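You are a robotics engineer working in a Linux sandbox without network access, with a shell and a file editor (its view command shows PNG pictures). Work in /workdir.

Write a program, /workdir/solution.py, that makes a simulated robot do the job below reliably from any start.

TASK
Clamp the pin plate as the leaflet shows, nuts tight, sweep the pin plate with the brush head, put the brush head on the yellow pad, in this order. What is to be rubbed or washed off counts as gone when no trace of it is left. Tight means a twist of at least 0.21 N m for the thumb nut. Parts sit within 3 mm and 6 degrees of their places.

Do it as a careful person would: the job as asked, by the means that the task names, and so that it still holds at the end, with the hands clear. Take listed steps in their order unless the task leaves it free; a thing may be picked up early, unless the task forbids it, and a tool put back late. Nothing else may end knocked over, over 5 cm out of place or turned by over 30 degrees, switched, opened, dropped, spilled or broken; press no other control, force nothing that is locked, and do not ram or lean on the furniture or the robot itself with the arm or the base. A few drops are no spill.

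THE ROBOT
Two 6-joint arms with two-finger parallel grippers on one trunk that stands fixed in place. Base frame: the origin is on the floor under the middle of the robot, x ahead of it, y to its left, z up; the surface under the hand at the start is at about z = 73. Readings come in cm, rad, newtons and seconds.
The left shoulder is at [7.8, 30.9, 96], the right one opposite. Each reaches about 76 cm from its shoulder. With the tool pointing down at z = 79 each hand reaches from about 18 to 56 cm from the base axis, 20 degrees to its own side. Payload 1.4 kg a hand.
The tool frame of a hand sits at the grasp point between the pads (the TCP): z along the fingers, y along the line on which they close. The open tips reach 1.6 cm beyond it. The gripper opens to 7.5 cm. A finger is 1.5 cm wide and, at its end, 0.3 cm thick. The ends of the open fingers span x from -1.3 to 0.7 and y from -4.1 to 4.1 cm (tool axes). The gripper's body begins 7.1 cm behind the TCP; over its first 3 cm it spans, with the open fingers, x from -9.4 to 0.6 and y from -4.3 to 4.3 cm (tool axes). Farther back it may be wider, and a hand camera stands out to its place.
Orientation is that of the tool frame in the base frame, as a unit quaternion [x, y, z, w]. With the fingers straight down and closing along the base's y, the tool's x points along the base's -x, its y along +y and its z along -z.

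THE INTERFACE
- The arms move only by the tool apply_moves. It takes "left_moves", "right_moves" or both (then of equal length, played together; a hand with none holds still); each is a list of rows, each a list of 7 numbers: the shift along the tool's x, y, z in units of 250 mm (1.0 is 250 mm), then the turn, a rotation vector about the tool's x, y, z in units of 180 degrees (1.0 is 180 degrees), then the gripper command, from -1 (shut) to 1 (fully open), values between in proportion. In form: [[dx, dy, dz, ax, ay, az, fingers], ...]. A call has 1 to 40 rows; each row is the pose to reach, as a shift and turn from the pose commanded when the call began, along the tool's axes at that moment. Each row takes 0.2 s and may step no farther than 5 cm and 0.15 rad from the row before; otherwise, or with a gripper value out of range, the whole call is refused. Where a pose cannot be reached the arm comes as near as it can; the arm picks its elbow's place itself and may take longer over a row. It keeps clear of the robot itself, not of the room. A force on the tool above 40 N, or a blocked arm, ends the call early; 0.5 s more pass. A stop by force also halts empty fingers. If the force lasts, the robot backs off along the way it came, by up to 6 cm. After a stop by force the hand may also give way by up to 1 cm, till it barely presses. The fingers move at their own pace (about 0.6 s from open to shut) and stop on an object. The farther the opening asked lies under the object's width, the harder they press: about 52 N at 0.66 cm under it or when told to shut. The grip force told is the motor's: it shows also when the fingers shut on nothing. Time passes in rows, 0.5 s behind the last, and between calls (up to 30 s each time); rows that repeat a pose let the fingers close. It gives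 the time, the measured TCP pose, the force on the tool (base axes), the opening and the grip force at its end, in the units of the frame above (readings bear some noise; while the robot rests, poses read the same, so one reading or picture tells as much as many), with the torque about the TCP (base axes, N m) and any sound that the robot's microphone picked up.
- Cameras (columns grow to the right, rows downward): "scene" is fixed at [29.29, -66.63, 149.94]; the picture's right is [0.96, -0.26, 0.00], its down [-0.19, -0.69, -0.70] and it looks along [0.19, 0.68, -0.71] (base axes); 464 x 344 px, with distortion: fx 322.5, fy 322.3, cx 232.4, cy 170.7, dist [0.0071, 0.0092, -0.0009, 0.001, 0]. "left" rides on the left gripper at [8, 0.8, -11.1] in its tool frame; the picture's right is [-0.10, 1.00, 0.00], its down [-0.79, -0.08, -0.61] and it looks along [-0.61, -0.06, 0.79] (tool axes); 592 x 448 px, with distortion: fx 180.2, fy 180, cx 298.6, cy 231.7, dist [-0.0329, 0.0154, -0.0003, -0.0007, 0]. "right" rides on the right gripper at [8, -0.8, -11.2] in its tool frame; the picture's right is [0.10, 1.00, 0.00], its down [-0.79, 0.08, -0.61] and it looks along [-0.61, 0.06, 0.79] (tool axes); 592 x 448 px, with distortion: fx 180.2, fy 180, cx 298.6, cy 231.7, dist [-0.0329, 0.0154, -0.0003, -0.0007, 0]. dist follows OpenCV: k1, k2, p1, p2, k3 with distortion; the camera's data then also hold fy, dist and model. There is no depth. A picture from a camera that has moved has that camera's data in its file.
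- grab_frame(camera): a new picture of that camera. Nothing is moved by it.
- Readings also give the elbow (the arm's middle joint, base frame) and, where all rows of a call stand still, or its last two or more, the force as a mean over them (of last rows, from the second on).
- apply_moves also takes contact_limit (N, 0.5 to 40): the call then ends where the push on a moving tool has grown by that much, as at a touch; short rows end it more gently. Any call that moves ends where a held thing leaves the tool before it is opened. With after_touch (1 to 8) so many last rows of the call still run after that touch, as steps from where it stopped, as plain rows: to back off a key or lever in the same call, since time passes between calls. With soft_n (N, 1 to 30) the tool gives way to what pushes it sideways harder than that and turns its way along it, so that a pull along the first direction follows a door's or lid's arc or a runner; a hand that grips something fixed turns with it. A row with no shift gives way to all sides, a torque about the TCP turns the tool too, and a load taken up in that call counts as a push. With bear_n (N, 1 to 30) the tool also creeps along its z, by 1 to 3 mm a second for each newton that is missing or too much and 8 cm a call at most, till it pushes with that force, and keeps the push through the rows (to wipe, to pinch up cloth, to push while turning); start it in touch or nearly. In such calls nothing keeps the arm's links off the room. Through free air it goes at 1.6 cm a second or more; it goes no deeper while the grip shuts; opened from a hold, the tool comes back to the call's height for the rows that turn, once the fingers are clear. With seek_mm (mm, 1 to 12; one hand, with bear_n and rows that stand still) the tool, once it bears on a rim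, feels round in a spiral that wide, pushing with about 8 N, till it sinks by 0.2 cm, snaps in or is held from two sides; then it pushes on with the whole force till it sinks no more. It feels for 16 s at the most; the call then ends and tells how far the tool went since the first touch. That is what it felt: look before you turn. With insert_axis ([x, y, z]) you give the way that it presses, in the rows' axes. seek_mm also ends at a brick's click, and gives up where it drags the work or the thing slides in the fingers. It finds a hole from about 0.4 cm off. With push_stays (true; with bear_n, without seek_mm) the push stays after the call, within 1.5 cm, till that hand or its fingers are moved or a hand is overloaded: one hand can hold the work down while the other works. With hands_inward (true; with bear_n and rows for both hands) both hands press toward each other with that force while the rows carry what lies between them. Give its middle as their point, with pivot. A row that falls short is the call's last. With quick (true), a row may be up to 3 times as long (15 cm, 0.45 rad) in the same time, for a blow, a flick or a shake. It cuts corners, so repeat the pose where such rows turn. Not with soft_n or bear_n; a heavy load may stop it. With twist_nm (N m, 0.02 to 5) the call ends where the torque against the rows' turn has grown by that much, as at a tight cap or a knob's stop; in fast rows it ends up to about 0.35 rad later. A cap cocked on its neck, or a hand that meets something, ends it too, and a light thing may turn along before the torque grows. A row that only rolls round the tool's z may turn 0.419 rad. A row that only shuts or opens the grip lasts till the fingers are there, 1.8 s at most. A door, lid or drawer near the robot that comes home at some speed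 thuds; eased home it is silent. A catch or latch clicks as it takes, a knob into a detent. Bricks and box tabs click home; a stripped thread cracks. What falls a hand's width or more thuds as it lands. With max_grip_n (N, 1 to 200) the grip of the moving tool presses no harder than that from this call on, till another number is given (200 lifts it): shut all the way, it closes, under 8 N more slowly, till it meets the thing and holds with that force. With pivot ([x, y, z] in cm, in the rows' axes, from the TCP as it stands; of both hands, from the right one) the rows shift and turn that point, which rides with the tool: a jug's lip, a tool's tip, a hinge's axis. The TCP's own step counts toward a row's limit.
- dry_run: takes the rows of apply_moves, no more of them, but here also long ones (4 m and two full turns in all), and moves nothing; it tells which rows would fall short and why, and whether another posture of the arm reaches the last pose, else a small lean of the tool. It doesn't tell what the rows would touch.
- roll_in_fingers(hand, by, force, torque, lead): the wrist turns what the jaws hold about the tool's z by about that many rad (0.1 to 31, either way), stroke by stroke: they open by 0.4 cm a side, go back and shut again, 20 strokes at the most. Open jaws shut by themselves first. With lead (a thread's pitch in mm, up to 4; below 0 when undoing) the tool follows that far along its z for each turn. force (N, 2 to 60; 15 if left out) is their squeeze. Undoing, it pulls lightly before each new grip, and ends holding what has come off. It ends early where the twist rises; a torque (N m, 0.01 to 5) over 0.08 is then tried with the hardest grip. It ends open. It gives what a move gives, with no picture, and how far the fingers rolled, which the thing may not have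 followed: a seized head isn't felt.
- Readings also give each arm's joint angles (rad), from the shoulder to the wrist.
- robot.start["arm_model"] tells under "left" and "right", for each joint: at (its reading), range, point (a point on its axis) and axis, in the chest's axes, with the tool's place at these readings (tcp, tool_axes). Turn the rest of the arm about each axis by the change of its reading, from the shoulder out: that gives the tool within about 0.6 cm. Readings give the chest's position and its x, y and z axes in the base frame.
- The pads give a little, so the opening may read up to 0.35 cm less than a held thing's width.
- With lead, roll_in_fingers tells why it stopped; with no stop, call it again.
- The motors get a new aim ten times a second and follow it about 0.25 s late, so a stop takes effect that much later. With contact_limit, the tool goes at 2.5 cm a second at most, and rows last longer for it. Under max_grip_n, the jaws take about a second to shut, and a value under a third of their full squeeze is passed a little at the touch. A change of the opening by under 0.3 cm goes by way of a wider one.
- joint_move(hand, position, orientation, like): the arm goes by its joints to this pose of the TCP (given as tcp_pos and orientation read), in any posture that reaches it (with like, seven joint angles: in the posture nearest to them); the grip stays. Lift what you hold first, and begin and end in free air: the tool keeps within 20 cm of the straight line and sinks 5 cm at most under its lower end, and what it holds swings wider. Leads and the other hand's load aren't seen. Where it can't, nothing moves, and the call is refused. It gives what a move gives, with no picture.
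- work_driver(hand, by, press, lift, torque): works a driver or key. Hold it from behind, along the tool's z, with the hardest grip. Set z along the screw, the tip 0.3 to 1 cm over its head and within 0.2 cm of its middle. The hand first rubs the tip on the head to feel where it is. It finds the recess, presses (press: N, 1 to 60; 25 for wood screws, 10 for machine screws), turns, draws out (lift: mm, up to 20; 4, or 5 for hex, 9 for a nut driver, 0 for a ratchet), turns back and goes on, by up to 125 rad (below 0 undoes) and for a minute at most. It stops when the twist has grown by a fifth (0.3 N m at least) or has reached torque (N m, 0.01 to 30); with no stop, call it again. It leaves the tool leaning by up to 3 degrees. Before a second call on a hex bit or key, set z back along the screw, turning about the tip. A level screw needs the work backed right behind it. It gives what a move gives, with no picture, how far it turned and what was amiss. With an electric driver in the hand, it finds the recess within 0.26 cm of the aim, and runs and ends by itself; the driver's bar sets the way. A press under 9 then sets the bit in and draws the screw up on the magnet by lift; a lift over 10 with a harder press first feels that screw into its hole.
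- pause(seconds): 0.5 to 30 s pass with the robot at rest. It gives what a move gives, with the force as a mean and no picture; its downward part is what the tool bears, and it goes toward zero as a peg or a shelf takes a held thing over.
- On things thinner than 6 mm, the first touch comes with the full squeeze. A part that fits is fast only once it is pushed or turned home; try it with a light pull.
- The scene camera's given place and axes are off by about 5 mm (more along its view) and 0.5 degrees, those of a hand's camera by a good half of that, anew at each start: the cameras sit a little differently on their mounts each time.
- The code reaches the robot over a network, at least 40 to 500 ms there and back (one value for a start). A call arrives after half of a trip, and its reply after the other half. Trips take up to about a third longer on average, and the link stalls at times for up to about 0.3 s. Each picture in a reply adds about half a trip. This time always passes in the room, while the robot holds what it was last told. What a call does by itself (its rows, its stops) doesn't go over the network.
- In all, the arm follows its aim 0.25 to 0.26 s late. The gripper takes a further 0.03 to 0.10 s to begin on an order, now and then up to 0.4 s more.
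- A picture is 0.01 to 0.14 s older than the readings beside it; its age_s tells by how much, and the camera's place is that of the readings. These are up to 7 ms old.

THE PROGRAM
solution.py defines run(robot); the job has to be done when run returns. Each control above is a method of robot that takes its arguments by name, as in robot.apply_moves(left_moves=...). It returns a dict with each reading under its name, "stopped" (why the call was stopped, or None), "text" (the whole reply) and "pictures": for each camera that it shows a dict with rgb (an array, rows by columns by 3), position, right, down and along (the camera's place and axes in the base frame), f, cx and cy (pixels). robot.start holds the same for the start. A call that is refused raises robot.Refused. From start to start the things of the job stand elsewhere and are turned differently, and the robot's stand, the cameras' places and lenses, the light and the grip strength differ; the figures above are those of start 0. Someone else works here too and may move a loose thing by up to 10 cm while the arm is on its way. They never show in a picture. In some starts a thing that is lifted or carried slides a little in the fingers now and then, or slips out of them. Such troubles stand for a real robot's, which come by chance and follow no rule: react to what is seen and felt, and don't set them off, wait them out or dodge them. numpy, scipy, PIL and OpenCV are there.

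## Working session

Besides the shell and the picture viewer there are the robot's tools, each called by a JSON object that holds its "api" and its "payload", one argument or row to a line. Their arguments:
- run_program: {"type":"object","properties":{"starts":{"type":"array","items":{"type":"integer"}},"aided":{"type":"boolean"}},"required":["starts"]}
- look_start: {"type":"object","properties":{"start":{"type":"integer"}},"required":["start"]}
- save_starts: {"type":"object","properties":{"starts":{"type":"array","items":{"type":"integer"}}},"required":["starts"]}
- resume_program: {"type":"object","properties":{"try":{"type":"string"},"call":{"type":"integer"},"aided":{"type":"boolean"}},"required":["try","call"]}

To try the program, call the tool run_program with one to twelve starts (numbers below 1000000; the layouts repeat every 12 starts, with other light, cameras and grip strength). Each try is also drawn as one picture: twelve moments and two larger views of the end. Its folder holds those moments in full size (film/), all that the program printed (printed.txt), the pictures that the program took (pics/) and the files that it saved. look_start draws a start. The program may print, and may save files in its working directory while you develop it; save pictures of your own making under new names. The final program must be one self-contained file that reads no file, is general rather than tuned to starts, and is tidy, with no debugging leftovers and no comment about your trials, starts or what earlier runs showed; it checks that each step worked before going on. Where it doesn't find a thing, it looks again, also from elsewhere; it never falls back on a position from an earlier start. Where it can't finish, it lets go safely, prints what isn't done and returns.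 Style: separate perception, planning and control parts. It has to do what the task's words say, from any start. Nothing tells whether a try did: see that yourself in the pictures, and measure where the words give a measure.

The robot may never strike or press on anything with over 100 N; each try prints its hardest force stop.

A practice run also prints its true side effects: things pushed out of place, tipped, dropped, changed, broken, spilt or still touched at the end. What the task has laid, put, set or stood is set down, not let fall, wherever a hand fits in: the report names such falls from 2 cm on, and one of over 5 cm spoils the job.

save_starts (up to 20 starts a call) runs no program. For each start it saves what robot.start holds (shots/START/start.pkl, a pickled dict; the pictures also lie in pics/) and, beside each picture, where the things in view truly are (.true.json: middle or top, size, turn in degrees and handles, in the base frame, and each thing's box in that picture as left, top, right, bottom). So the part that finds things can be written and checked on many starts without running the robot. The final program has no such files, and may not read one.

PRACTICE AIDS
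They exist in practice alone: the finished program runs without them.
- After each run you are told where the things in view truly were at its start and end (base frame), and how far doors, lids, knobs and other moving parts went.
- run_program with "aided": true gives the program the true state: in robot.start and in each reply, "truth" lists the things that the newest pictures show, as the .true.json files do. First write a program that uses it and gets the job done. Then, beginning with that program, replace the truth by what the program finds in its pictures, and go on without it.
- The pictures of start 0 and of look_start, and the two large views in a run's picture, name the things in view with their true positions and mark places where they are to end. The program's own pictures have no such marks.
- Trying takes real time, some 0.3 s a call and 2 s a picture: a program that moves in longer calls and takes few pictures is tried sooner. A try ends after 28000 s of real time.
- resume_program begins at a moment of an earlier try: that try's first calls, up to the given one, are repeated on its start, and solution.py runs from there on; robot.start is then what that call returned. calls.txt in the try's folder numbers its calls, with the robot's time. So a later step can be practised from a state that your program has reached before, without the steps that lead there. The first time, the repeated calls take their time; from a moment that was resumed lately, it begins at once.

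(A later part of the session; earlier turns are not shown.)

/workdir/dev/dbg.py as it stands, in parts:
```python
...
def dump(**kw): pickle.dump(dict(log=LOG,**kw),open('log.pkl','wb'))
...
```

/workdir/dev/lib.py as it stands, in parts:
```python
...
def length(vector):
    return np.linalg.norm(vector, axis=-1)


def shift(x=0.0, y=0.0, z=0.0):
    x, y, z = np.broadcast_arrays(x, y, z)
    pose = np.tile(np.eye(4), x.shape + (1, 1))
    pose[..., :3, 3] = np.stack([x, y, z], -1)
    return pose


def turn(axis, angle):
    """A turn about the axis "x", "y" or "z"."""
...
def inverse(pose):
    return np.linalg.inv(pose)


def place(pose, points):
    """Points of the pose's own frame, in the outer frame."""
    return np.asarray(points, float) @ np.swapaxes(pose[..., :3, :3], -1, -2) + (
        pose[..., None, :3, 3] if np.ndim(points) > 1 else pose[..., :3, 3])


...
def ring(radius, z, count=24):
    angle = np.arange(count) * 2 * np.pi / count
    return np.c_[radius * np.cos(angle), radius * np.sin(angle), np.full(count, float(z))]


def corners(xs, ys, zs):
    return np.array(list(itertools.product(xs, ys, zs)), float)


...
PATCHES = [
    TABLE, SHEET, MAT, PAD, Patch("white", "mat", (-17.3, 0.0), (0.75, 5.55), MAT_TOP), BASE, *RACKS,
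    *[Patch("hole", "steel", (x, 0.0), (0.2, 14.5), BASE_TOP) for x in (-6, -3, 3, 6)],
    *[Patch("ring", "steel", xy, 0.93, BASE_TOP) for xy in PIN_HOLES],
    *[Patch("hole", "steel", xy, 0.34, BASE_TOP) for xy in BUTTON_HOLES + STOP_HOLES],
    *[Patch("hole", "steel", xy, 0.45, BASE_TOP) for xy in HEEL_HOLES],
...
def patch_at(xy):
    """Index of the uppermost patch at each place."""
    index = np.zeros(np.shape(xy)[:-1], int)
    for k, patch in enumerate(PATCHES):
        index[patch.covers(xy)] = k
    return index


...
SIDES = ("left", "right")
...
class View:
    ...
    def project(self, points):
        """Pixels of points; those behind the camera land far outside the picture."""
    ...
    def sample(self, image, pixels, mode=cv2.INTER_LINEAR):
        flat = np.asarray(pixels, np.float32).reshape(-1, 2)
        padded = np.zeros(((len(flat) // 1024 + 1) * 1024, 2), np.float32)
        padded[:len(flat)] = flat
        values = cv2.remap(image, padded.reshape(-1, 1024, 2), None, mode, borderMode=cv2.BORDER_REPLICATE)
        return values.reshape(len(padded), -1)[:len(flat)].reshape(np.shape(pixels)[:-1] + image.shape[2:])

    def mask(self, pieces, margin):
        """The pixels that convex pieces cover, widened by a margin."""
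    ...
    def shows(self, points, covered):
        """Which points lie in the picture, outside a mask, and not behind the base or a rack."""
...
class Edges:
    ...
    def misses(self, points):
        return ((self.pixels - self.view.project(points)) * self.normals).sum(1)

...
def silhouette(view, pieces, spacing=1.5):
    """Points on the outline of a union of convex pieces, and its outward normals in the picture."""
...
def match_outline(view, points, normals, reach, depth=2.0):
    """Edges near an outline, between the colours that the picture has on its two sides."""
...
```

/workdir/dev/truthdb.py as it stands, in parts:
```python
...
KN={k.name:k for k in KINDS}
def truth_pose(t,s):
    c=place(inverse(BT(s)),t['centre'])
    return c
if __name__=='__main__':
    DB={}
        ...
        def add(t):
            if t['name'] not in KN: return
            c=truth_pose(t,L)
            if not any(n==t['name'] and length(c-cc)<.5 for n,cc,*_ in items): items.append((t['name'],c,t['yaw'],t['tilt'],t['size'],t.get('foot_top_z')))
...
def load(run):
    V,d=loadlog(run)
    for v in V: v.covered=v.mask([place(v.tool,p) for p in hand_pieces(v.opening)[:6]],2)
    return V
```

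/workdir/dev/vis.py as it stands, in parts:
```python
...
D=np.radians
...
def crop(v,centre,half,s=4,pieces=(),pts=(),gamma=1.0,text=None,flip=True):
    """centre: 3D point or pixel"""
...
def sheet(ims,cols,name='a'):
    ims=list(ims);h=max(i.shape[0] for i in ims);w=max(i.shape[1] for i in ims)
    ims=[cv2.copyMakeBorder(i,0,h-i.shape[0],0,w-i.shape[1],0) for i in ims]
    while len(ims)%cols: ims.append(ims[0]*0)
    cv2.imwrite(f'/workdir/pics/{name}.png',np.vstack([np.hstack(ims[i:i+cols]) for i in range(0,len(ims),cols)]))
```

```bash
cd /workdir/dev; cat > t.py <<'E'
from truthdb import *
ims=[];names=set()
for L in range(12):
    V=load(f'011_start{24+L}');b=None
    for v in V:
        for t in v.truth or []:
            if t['name'] not in KN: names.add(t['name'])
            if 'brush' in t['name']: b=t
    if b is None: print(L,None);continue
    c=truth_pose(b,L);print(L,c,{k:x for k,x in b.items() if k not in('centre','box','name')})
    vs=sorted([v for v in V if v.shows(c+corners((-2,2),(-2,2),(-3,4)),v.covered).all()],key=lambda v:length(v.eye-c))
    if L in(0,2,4,5,6,9):
      for v in vs[:3]:
        h=length(v.project(c+[0,0,5])-v.project(c-[0,0,5]));h=max(h,length(v.project(c+[0,4,0])-v.project(c-[0,4,0])))*.75
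        ims.append(crop(v,c,h,140/h,text=L))
print(names);sheet(ims,6)
E
OMP_NUM_THREADS=1 python t.py
```

```text
0 None
1 [18.8 -0.6  3.4] {'size': [7.0, 3.8, 9.0], 'yaw': -87.0, 'tilt': 64, 'foot_top_z': [72.7, 80.0], 'handles': [[68.5, 1.5, 77.5]]}
2 None
3 [13.3  8.3  5.3] {'size': [7.0, 3.8, 9.0], 'yaw': 33.0, 'tilt': 0, 'foot_top_z': [73.8, 82.8], 'handles': [[60.6, 5.3, 81.0]]}
4 None
5 None
6 [12.2 19.6  5.3] {'size': [7.0, 3.8, 9.0], 'yaw': 85.0, 'tilt': 0, 'foot_top_z': [73.8, 82.8], 'handles': [[59.5, 16.6, 81.0]]}
7 [16.1 15.7  5. ] {'size': [7.0, 3.8, 9.0], 'yaw': 24.0, 'tilt': 8, 'foot_top_z': [72.9, 83.0], 'handles': [[63.8, 12.7, 80.6]]}
8 None
9 None
10 None
11 [19.2 19.1  4.5] {'size': [7.0, 3.8, 9.0], 'yaw': 100.0, 'tilt': 0, 'foot_top_z': [73.0, 82.0], 'handles': [[66.5, 21.1, 80.2]]}
{'brush head'}
```

```bash
cd /workdir/dev; cat > t.py <<'E'
from truthdb import *
ims=[]
for L,c in((1,(18.8,-.6,3.4)),(3,(13.3,8.3,5.3)),(6,(12.2,19.6,5.3)),(4,(9,34.5,5.3))):
    V=load(f'011_start{24+L}');c=np.array(c)
    vs=sorted([v for v in V if v.shows(c+corners((-1,1),(-1,1),(-2,3)),v.covered).all()],key=lambda v:length(v.eye-c))
    for v in vs[:5]:
        h=np.ptp(v.project(c+corners((-4,4),(-4,4),(-4,4))),axis=0).max()*.45
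        ims.append(crop(v,c,h,150/h,text=L))
sheet(ims,5)
E
OMP_NUM_THREADS=1 python t.py
```

```text
(no output)
```

View /workdir/pics/a.png

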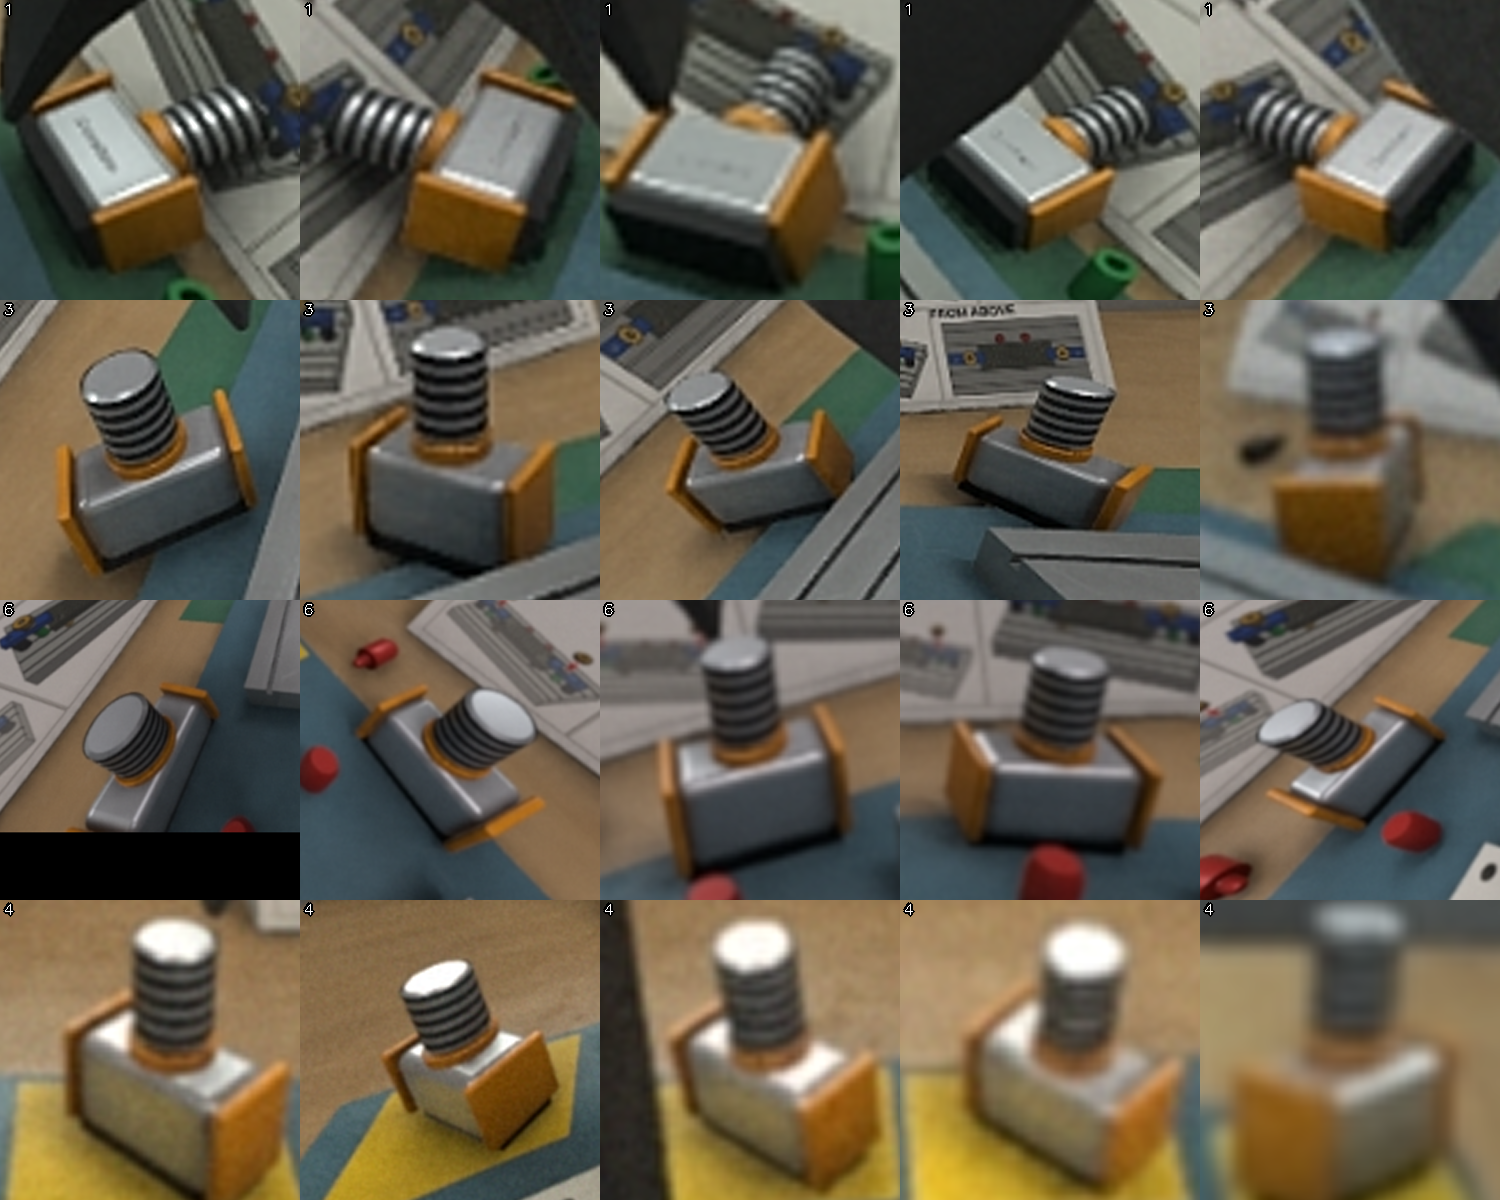

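```bash
cd /workdir/dev; cat > t.py <<'E'
from truthdb import *
from scipy.optimize import least_squares
def brush(p):
    bx,by,bz,cx0,cx1,cy,cz0,cz1,ux,uy,uz,kr,lr,lz=p
    return [corners((-bx,bx),(-by,by),(-4.5,bz)),corners((-cx1,-cx0),(-cy,cy),(cz0,cz1)),corners((cx0,cx1),(-cy,cy),(cz0,cz1)),
      corners((-ux,ux),(-uy,uy),(bz,uz)),np.vstack([ring(lr,uz),ring(lr,lz)]),np.vstack([ring(kr,lz),ring(kr,4.5)])]
p=np.array([3.2,1.5,-3.6,3.1,3.5,1.9,-3.7,0.4,3.1,1.6,0.1,1.3,1.5,0.9])
S=[]
for L,c,yaw in((3,(13.3,8.3,5.3),33),(6,(12.2,19.6,5.3),85),(11,(19.2,19.1,4.5),100)):
    V=load(f'011_start{24+L}');c=np.array(c);T=shift(*c)@turn('z',D(yaw))
    vs=sorted([v for v in V if v.shows(c+corners((-1,1),(-1,1),(-2,3)),v.covered).all()],key=lambda v:length(v.eye-c))[:5]
    S+=[(v,T) for v in vs]
for reach in(3,2,1.5,1):
    M=[]
    for v,T in S:
        pcs=brush(p)
        for k,pc in enumerate(pcs):
            pts,nn=silhouette(v,[place(T,q) for q in pcs],1.5)
        seen=v.shows(pts,v.covered);e=match_outline(v,pts[seen],nn[seen],reach,1.5)
        loc=place(inverse(T),e.points)
        # affine coordinates in the nearest piece's box
        lo=np.array([q.min(0) for q in pcs]);hi=np.array([q.max(0) for q in pcs])
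        k=np.argmin(np.maximum(lo-loc[:,None],loc[:,None]-hi).max(2).clip(0),1)
        M.append((e,T,k,(loc-lo[k])/(hi-lo)[k]))
    def res(x):
        pcs=brush(x);lo=np.array([q.min(0) for q in pcs]);hi=np.array([q.max(0) for q in pcs])
        return np.r_[np.concatenate([e.misses(place(T,lo[k]+u*(hi-lo)[k])) for e,T,k,u in M]),(x-p)*2]
    p=least_squares(res,p,loss='cauchy',f_scale=.4*reach).x;print(p)
ims=[]
for v,T in S:
    c=T[:3,3];h=np.ptp(v.project(c+corners((-4,4),(-4,4),(-4,4))),axis=0).max()*.42
    ims.append(crop(v,c,h,170/h,pieces=[place(T,q) for q in brush(p)]))
sheet(ims[:4]+ims[5:9],4)
E
OMP_NUM_THREADS=1 python t.py
```

```text
[ 3.16  1.36 -4.09  3.06  3.48  1.8  -3.75  0.3   3.19  1.38  0.16  1.32  1.42  0.99]
[ 3.17  1.36 -4.45  3.04  3.47  1.79 -3.77  0.27  3.14  1.4   0.04  1.33  1.4   1.1 ]
[ 3.17  1.36 -4.41  3.03  3.47  1.78 -3.78  0.25  3.14  1.42 -0.01  1.34  1.41  1.1 ]
[ 3.18  1.37 -4.42  3.03  3.47  1.78 -3.78  0.24  3.15  1.42 -0.02  1.35  1.39  1.13]
```

View /workdir/pics/a.png

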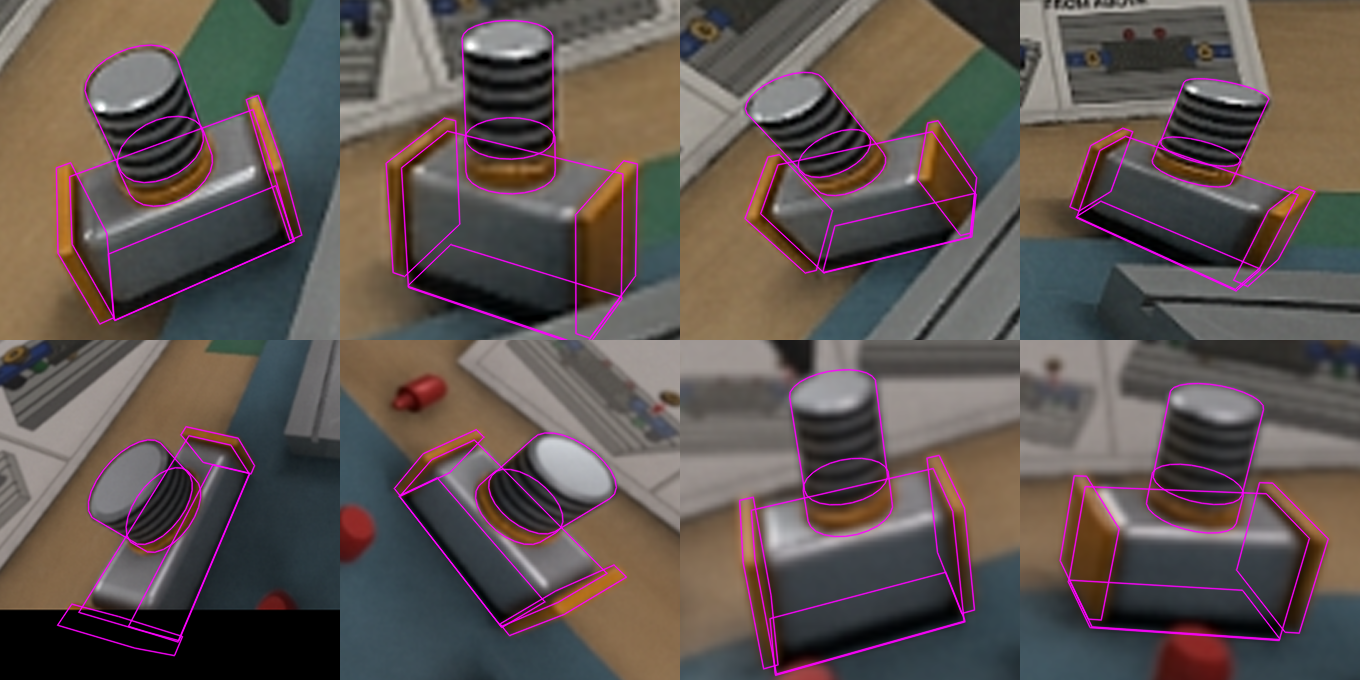

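```bash
cd /workdir/dev; cat > col.py <<'E'
from truthdb import *
PO=pickle.load(open('po.pkl','rb'))
g=np.stack(np.meshgrid(np.arange(-21,19,.7),np.arange(-43,50,.7),indexing='ij'),-1).reshape(-1,2)
idx=patch_at(g);inner=np.all([patch_at(g+d)==idx for d in((.5,0),(-.5,0),(0,.5),(0,-.5))],0)
g,idx=g[inner],idx[inner];P=np.c_[g,np.array([p.top for p in PATCHES])[idx]];nm=np.array([p.colour for p in PATCHES])[idx]
F=lambda c:np.log(np.asarray(c,float)+4)
def feat(l): return np.stack([l[...,0]-l[...,1],l[...,2]-l[...,1],l.mean(-1)],-1)
if __name__=='__main__':
  for L in range(12):
    V=load(f'011_start{24+L}')
    for side in SIDES:
        R={}
        for v in V:
            if v.side!=side: continue
            seen=v.shows(P,v.covered)&(length(P-v.eye)<45);c=F(v.sample(v.image,v.project(P)))
            m={n:np.median(c[seen&(nm==n)],0) for n in set(nm) if (seen&(nm==n)).sum()>15}
            for n in m: R.setdefault(n,[]).append(feat(m[n]-(m['mat'] if n!='mat' else 0)))
        print(L,side[0],'mat',np.mean(R['mat'],0),np.std(R['mat'],0),*[f"{n} {np.mean(R[n],0)}" for n in('wood','white','steel','sheet','pad') if n in R])
E
OMP_NUM_THREADS=1 python col.py
```

```text
0 l mat [-0.27  0.02  4.55] [0.02 0.01 0.06] wood [ 0.46 -0.38  0.27] white [ 0.29 -0.14  0.71] steel [ 0.29 -0.1   0.27] sheet [-0.09 -0.28 -0.17] pad [ 0.44 -1.3   0.24]
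0 r mat [-0.24  0.02  4.08] [0.01 0.01 0.05] wood [ 0.48 -0.42  0.33] white [ 0.29 -0.15  0.72] steel [ 0.25 -0.08  0.42] sheet [-0.13 -0.29 -0.1 ]
1 l mat [-0.32  0.07  4.55] [0.02 0.   0.06] wood [ 0.47 -0.39  0.26] white [ 0.3  -0.15  0.69] steel [ 0.29 -0.1   0.27] sheet [-0.01 -0.26 -0.29] pad [ 0.46 -1.27  0.2 ]
1 r mat [-0.31  0.06  4.44] [0.   0.01 0.02] wood [ 0.47 -0.4   0.31] white [ 0.29 -0.14  0.61] steel [ 0.26 -0.1   0.4 ] sheet [-0.11 -0.29 -0.11]
2 l mat [-0.31  0.08  4.58] [0.02 0.01 0.06] wood [ 0.46 -0.38  0.26] white [ 0.3  -0.14  0.68] steel [ 0.29 -0.11  0.28] sheet [-0.11 -0.27 -0.22] pad [ 0.45 -1.28  0.24]
2 r mat [-0.2   0.01  4.39] [0.01 0.01 0.1 ] wood [ 0.46 -0.42  0.31] white [ 0.28 -0.15  0.72] steel [ 0.24 -0.09  0.44] sheet [-0.15 -0.32 -0.03]
3 l mat [-0.29  0.09  4.55] [0.02 0.   0.08] wood [ 0.46 -0.39  0.27] white [ 0.29 -0.15  0.71] steel [ 0.27 -0.1   0.26] sheet [-0.06 -0.28 -0.15] pad [ 0.45 -1.28  0.11]
3 r mat [-0.32  0.13  4.36] [0.01 0.01 0.04] wood [ 0.47 -0.4   0.33] white [ 0.28 -0.15  0.72] steel [ 0.25 -0.11  0.43] sheet [-0.15 -0.31 -0.06]
4 l mat [-0.26  0.04  4.65] [0.02 0.01 0.11] wood [ 0.46 -0.39  0.26] white [ 0.3  -0.14  0.69] steel [ 0.28 -0.1   0.26] sheet [-0.11 -0.29 -0.14] pad [ 0.55 -1.12 -0.25]
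4 r mat [-0.31  0.1   4.49] [0.01 0.01 0.09] wood [ 0.46 -0.41  0.31] white [ 0.28 -0.15  0.73] steel [ 0.25 -0.11  0.45] sheet [-0.11 -0.32 -0.05]
5 l mat [-0.23  0.01  4.69] [0.02 0.01 0.14] wood [ 0.44 -0.38  0.25] white [ 0.28 -0.14  0.66] steel [ 0.28 -0.1   0.27] sheet [-0.08 -0.28 -0.18] pad [ 0.44 -1.25  0.23]
5 r mat [-0.25  0.01  4.37] [0.02 0.01 0.09] wood [ 0.38 -0.28  0.17] white [ 0.28 -0.14  0.66] steel [ 0.24 -0.08  0.45] sheet [-0.15 -0.31  0.02]
6 l mat [-0.26  0.11  4.49] [0.02 0.   0.11] wood [ 0.46 -0.39  0.27] white [ 0.29 -0.15  0.72] steel [ 0.27 -0.1   0.31] sheet [-0.13 -0.29 -0.1 ] pad [ 0.45 -1.29  0.25]
6 r mat [-0.24  0.08  4.48] [0.01 0.01 0.07] wood [ 0.46 -0.4   0.3 ] white [ 0.27 -0.15  0.71] steel [ 0.25 -0.11  0.41] sheet [-0.14 -0.3  -0.08]
7 l mat [-0.37  0.11  4.5 ] [0.01 0.   0.1 ] wood [ 0.47 -0.39  0.28] white [ 0.31 -0.15  0.72] steel [ 0.29 -0.1   0.26] sheet [-0.12 -0.29 -0.09] pad [ 0.47 -1.31  0.22]
7 r mat [-0.29  0.07  4.26] [0.01 0.01 0.03] wood [ 0.47 -0.4   0.32] white [ 0.3  -0.15  0.71] steel [ 0.26 -0.11  0.42] sheet [-0.11 -0.26 -0.11]
8 l mat [-0.27  0.06  4.44] [0.03 0.01 0.1 ] wood [ 0.44 -0.39  0.29] white [ 0.27 -0.13  0.75] steel [ 0.26 -0.1   0.28] sheet [-0.16 -0.28 -0.16] pad [ 0.43 -1.23  0.27]
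8 r mat [-0.3   0.09  3.94] [0.01 0.01 0.07] wood [ 0.49 -0.43  0.36] white [ 0.3  -0.16  0.77] steel [ 0.27 -0.1   0.44] sheet [-0.15 -0.32 -0.05]
9 l mat [-0.31  0.12  4.47] [0.02 0.01 0.04] wood [ 0.45 -0.39  0.3 ] white [ 0.29 -0.15  0.7 ] steel [ 0.27 -0.1   0.28] sheet [-0.15 -0.29 -0.12] pad [ 0.44 -1.25  0.12]
9 r mat [-0.32  0.11  4.4 ] [0.01 0.01 0.08] wood [ 0.47 -0.41  0.34] white [ 0.29 -0.16  0.7 ] steel [ 0.26 -0.12  0.42] sheet [-0.15 -0.32 -0.03]
10 l mat [-0.28  0.01  4.48] [0.01 0.01 0.04] wood [ 0.46 -0.38  0.29] white [ 0.29 -0.13  0.73] steel [ 0.28 -0.1   0.27] sheet [-0.11 -0.29 -0.13] pad [ 0.52 -1.13  0.05]
10 r mat [-0.28  0.05  4.34] [0.01 0.01 0.06] wood [ 0.46 -0.41  0.33] white [ 0.28 -0.15  0.7 ] steel [ 0.25 -0.1   0.44] sheet [-0.14 -0.31 -0.02]
11 l mat [-0.26  0.05  4.44] [0.01 0.   0.04] wood [ 0.46 -0.38  0.26] white [ 0.3  -0.14  0.71] steel [ 0.28 -0.1   0.27] sheet [-0.13 -0.29 -0.18] pad [ 0.45 -1.28  0.24]
11 r mat [-0.28  0.09  4.38] [0.01 0.01 0.06] wood [ 0.47 -0.41  0.35] white [ 0.29 -0.15  0.69] steel [ 0.26 -0.11  0.42] sheet [-0.14 -0.31 -0.02]
```

```bash
cd /workdir/dev; cat > t.py <<'E'
from col import *
S={}
BR={3:(13.3,8.3,5.3,33),6:(12.2,19.6,5.3,85),11:(19.2,19.1,4.5,100)}
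for L in range(12):
    V=load(f'011_start{24+L}')
    for v in V[2:]:
        seen=v.shows(P,v.covered)&(length(P-v.eye)<45);px=v.project(P);c=F(v.sample(v.image,px))
        off=np.median(c[seen&(nm=='mat')],0)-F((62,86,93));im=feat(F(v.image)-off)
        objs=[(KN[n].name,[place(T,q) for q in KN[n].pieces]) for n,T,t in PO[L]]
        if L in BR:
            T=shift(*BR[L][:3])@turn('z',D(BR[L][3]))
            objs+=[('cap',[place(T,corners((s*3.1,s*3.5),(-1.8,1.8),(-3.78,.25)))]) for s in(-1,1)]+[('body',[place(T,corners((-3.1,3.1),(-1.4,1.4),(-3.7,0)))]),('knob',[place(T,np.vstack([ring(1.35,.8),ring(1.35,4.5)]))])]
        lab=np.zeros(im.shape[:2],int);objs.sort(key=lambda o:-length(o[1][0].mean(0)-v.eye));names=[None]
        for n,pcs in objs:
            m=v.mask(pcs,0);lab[v.mask(pcs,1)>0]=-1;names.append(n)
            if v.shows(np.vstack(pcs),v.covered).all() and length(pcs[0].mean(0)-v.eye)<42: lab[cv2.erode(m,np.ones((3,3)))>0]=len(names)-1
        for k,n in enumerate(names[1:],1):
            x=im[lab==k]
            if len(x): S.setdefault(n,[]).append(x[np.random.randint(len(x),size=30)])
        ok=seen&(v.sample((lab!=0).astype('u1'),px,cv2.INTER_NEAREST)==0)
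        for n in set(nm): S.setdefault(str(n),[]).append(v.sample(im,px[ok&(nm==n)])[::5])
S={n:np.vstack(x) for n,x in S.items()};pickle.dump(S,open('cols.pkl','wb'))
for n,x in S.items():
    if len(x): print(f'{n:14s}',len(x),*[np.percentile(x[:,j],[2,16,50,84,98]) for j in range(3)])
W=np.full((700,1500,3),255,'u1')
for n,x in S.items():
    for f in x[np.random.permutation(len(x))[:1500]]:
        l=np.array([f[0],0,f[1]]);l=l-l.mean()+f[2];col=np.clip(np.exp(l)*1.3,0,240)[::-1].tolist()
        cv2.circle(W,(int(300+f[0]*300),int(300-f[1]*220)),1,col,-1);cv2.circle(W,(int(1200+(f[1]-f[0])*150),int(700-(f[2]-2.3)*200)),1,col,-1)
cv2.imwrite('../pics/a.png',W)
E
OMP_NUM_THREADS=1 python t.py
```

```text
buffer sleeve  2070 [-1.58 -1.14 -0.96 -0.75 -0.38] [-1.03 -0.72 -0.61 -0.49 -0.27] [2.71 3.25 3.55 4.2  4.43]
strap clamp    2400 [-0.91 -0.57 -0.43 -0.35 -0.28] [0.23 0.5  0.57 0.63 0.81] [2.99 3.66 4.26 4.51 4.68]
thick washer   2160 [-0.12 -0.07 -0.04 -0.02 -0.  ] [-0.08 -0.05 -0.02  0.    0.04] [4.38 4.71 5.01 5.51 5.65]
thumb nut      1080 [0.09 0.14 0.18 0.21 0.38] [-1.55 -0.93 -0.81 -0.69 -0.55] [2.86 4.14 4.45 5.05 5.13]
wood           9541 [-0.11  0.11  0.15  0.17  0.2 ] [-0.39 -0.36 -0.33 -0.25 -0.01] [4.22 4.56 4.72 4.83 4.91]
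steel          8885 [-0.1  -0.07 -0.05 -0.03 -0.01] [-0.06 -0.04 -0.02 -0.01  0.01] [4.15 4.57 4.74 4.93 5.12]
pad            1062 [0.08 0.11 0.14 0.16 0.42] [-1.51 -1.39 -1.17 -0.87 -0.39] [3.79 4.43 4.64 4.78 4.9 ]
mat            26895 [-0.38 -0.35 -0.32 -0.3  -0.18] [0.02 0.06 0.07 0.09 0.1 ] [4.02 4.27 4.44 4.57 4.65]
sheet          2887 [-0.53 -0.49 -0.46 -0.4  -0.11] [-0.3  -0.26 -0.24 -0.18  0.02] [3.77 4.22 4.35 4.48 4.59]
white          2281 [-0.06 -0.03 -0.02 -0.01  0.  ] [-0.1  -0.08 -0.07 -0.06 -0.04] [4.71 5.03 5.13 5.24 5.32]
ring           96 [0.02 0.07 0.12 0.18 0.26] [-0.95 -0.77 -0.6  -0.44 -0.3 ] [3.33 3.59 3.96 4.32 4.43]
heel post      1680 [-0.62 -0.37 -0.13 -0.02  0.15] [-0.44 -0.22 -0.02  0.05  0.14] [2.41 2.71 3.16 3.67 4.21]
pin plate      840 [-0.37 -0.24 -0.07 -0.04 -0.02] [-0.16 -0.13 -0.1  -0.06  0.01] [3.1  3.37 4.12 4.56 4.9 ]
stop pin       2070 [0.23 0.77 1.08 1.24 1.37] [-1.09 -0.36 -0.13 -0.05  0.06] [3.   3.33 3.66 4.2  4.93]
locating pin   2460 [-0.1   0.07  0.19  0.28  0.37] [-2.22 -1.22 -0.86 -0.59 -0.33] [3.39 3.67 3.94 4.27 4.76]
rest button    1890 [-0.48 -0.14  0.01  0.17  0.34] [-1.46 -0.45 -0.09  0.03  0.12] [2.3  2.77 3.41 3.98 4.53]
cap            540 [0.2  0.28 0.35 0.41 0.47] [-1.64 -1.14 -0.85 -0.54 -0.35] [3.41 3.76 4.11 4.55 4.9 ]
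knob           270 [-0.11 -0.07 -0.04  0.03  0.23] [-0.39 -0.1  -0.01 -0.    0.02] [2.94 3.41 4.08 5.01 5.25]
body           240 [-0.19 -0.15 -0.03  0.07  0.41] [-0.99 -0.14 -0.02  0.04  0.06] [3.62 4.09 4.32 4.84 5.2 ]
```

View /workdir/pics/a.png

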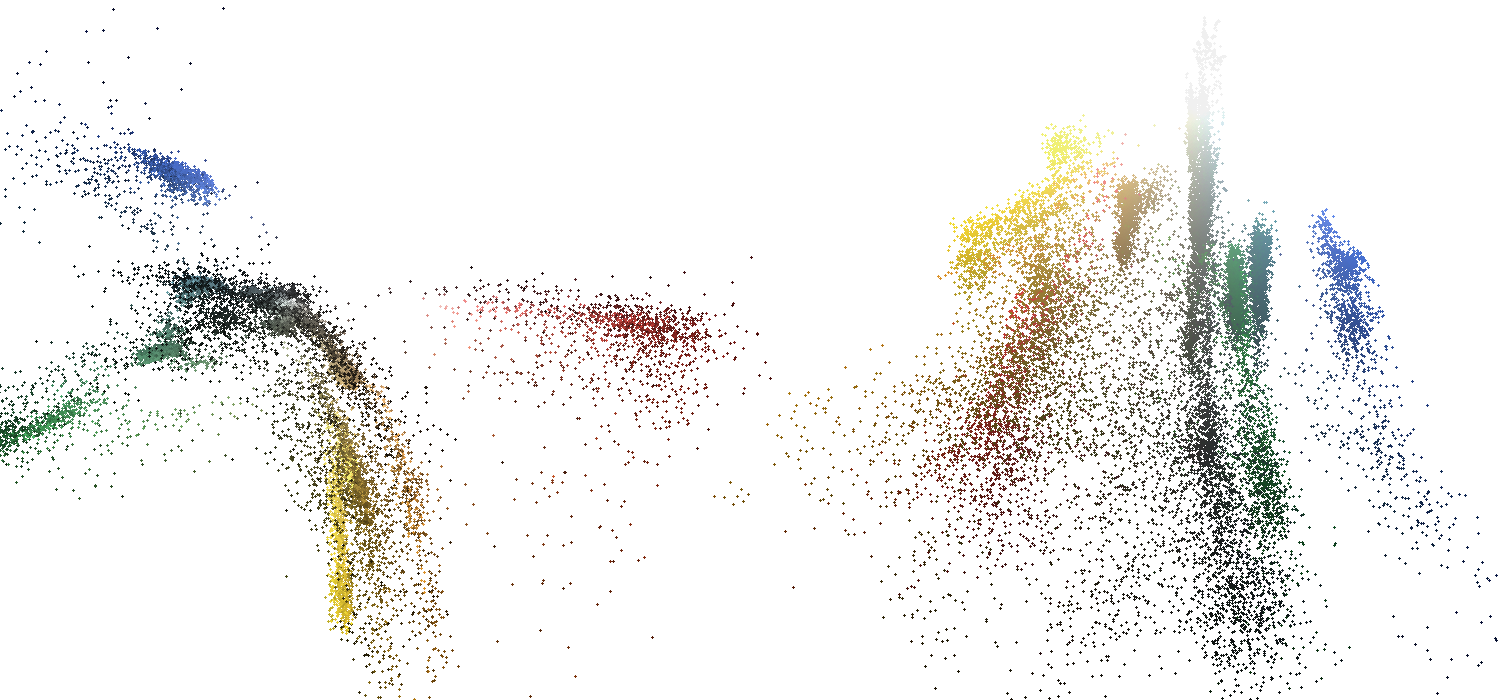

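```bash
cd /workdir/dev; cat > t.py <<'E'
from col import *
S=pickle.load(open('cols.pkl','rb'))
def re(f):
    l=np.c_[f[:,0],0*f[:,0],f[:,1]];l=l-l.mean(1,keepdims=True)+f[:,2:];return feat(np.log(np.exp(l)-4+12))
for n,x in S.items():
    if not len(x): continue
    x=re(x);m=np.median(x,0);s=(np.percentile(x,84,axis=0)-np.percentile(x,16,axis=0))/2
    print(f'{n:14s}',m,s)
# pedestals
V=load('011_start26');ims=[]
for v in V:
    c=np.array((-9.9,-23.7,1.5))
    if v.shows(c[None],v.covered)[0] and length(v.eye-c)<40:
        h=np.ptp(v.project(c+corners((-2,2),(-4,4),(0,1))),axis=0).max()*.6;ims.append(crop(v,c,h,170/h,pts=np.vstack([ring(.8,.8,12)+(-9.9,y,0) for y in(-21,-26.5)])))
sheet(ims,4)
E
OMP_NUM_THREADS=1 python t.py
```

```text
buffer sleeve  [-0.78 -0.52  3.77] [0.13 0.08 0.39]
strap clamp    [-0.37  0.53  4.38] [0.07 0.06 0.37]
thick washer   [-0.04 -0.02  5.07] [0.02 0.02 0.38]
thumb nut      [ 0.17 -0.73  4.54] [0.03 0.09 0.41]
wood           [ 0.14 -0.3   4.79] [0.03 0.05 0.13]
steel          [-0.04 -0.02  4.81] [0.02 0.01 0.17]
pad            [ 0.13 -1.04  4.73] [0.02 0.22 0.15]
mat            [-0.29  0.07  4.53] [0.03 0.01 0.13]
sheet          [-0.41 -0.22  4.45] [0.04 0.04 0.12]
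white          [-0.02 -0.06  5.18] [0.01 0.01 0.1 ]
ring           [ 0.11 -0.5   4.1 ] [0.05 0.14 0.32]
heel post      [-0.1  -0.02  3.45] [0.11 0.1  0.36]
pin plate      [-0.06 -0.08  4.24] [0.08 0.03 0.51]
stop pin       [ 0.93 -0.1   3.87] [0.19 0.11 0.35]
locating pin   [ 0.17 -0.72  4.11] [0.09 0.24 0.25]
rest button    [ 0.01 -0.07  3.65] [0.12 0.17 0.47]
cap            [ 0.32 -0.71  4.25] [0.05 0.23 0.34]
knob           [-0.04 -0.01  4.21] [0.04 0.04 0.71]
body           [-0.03 -0.02  4.42] [0.1  0.08 0.34]
```

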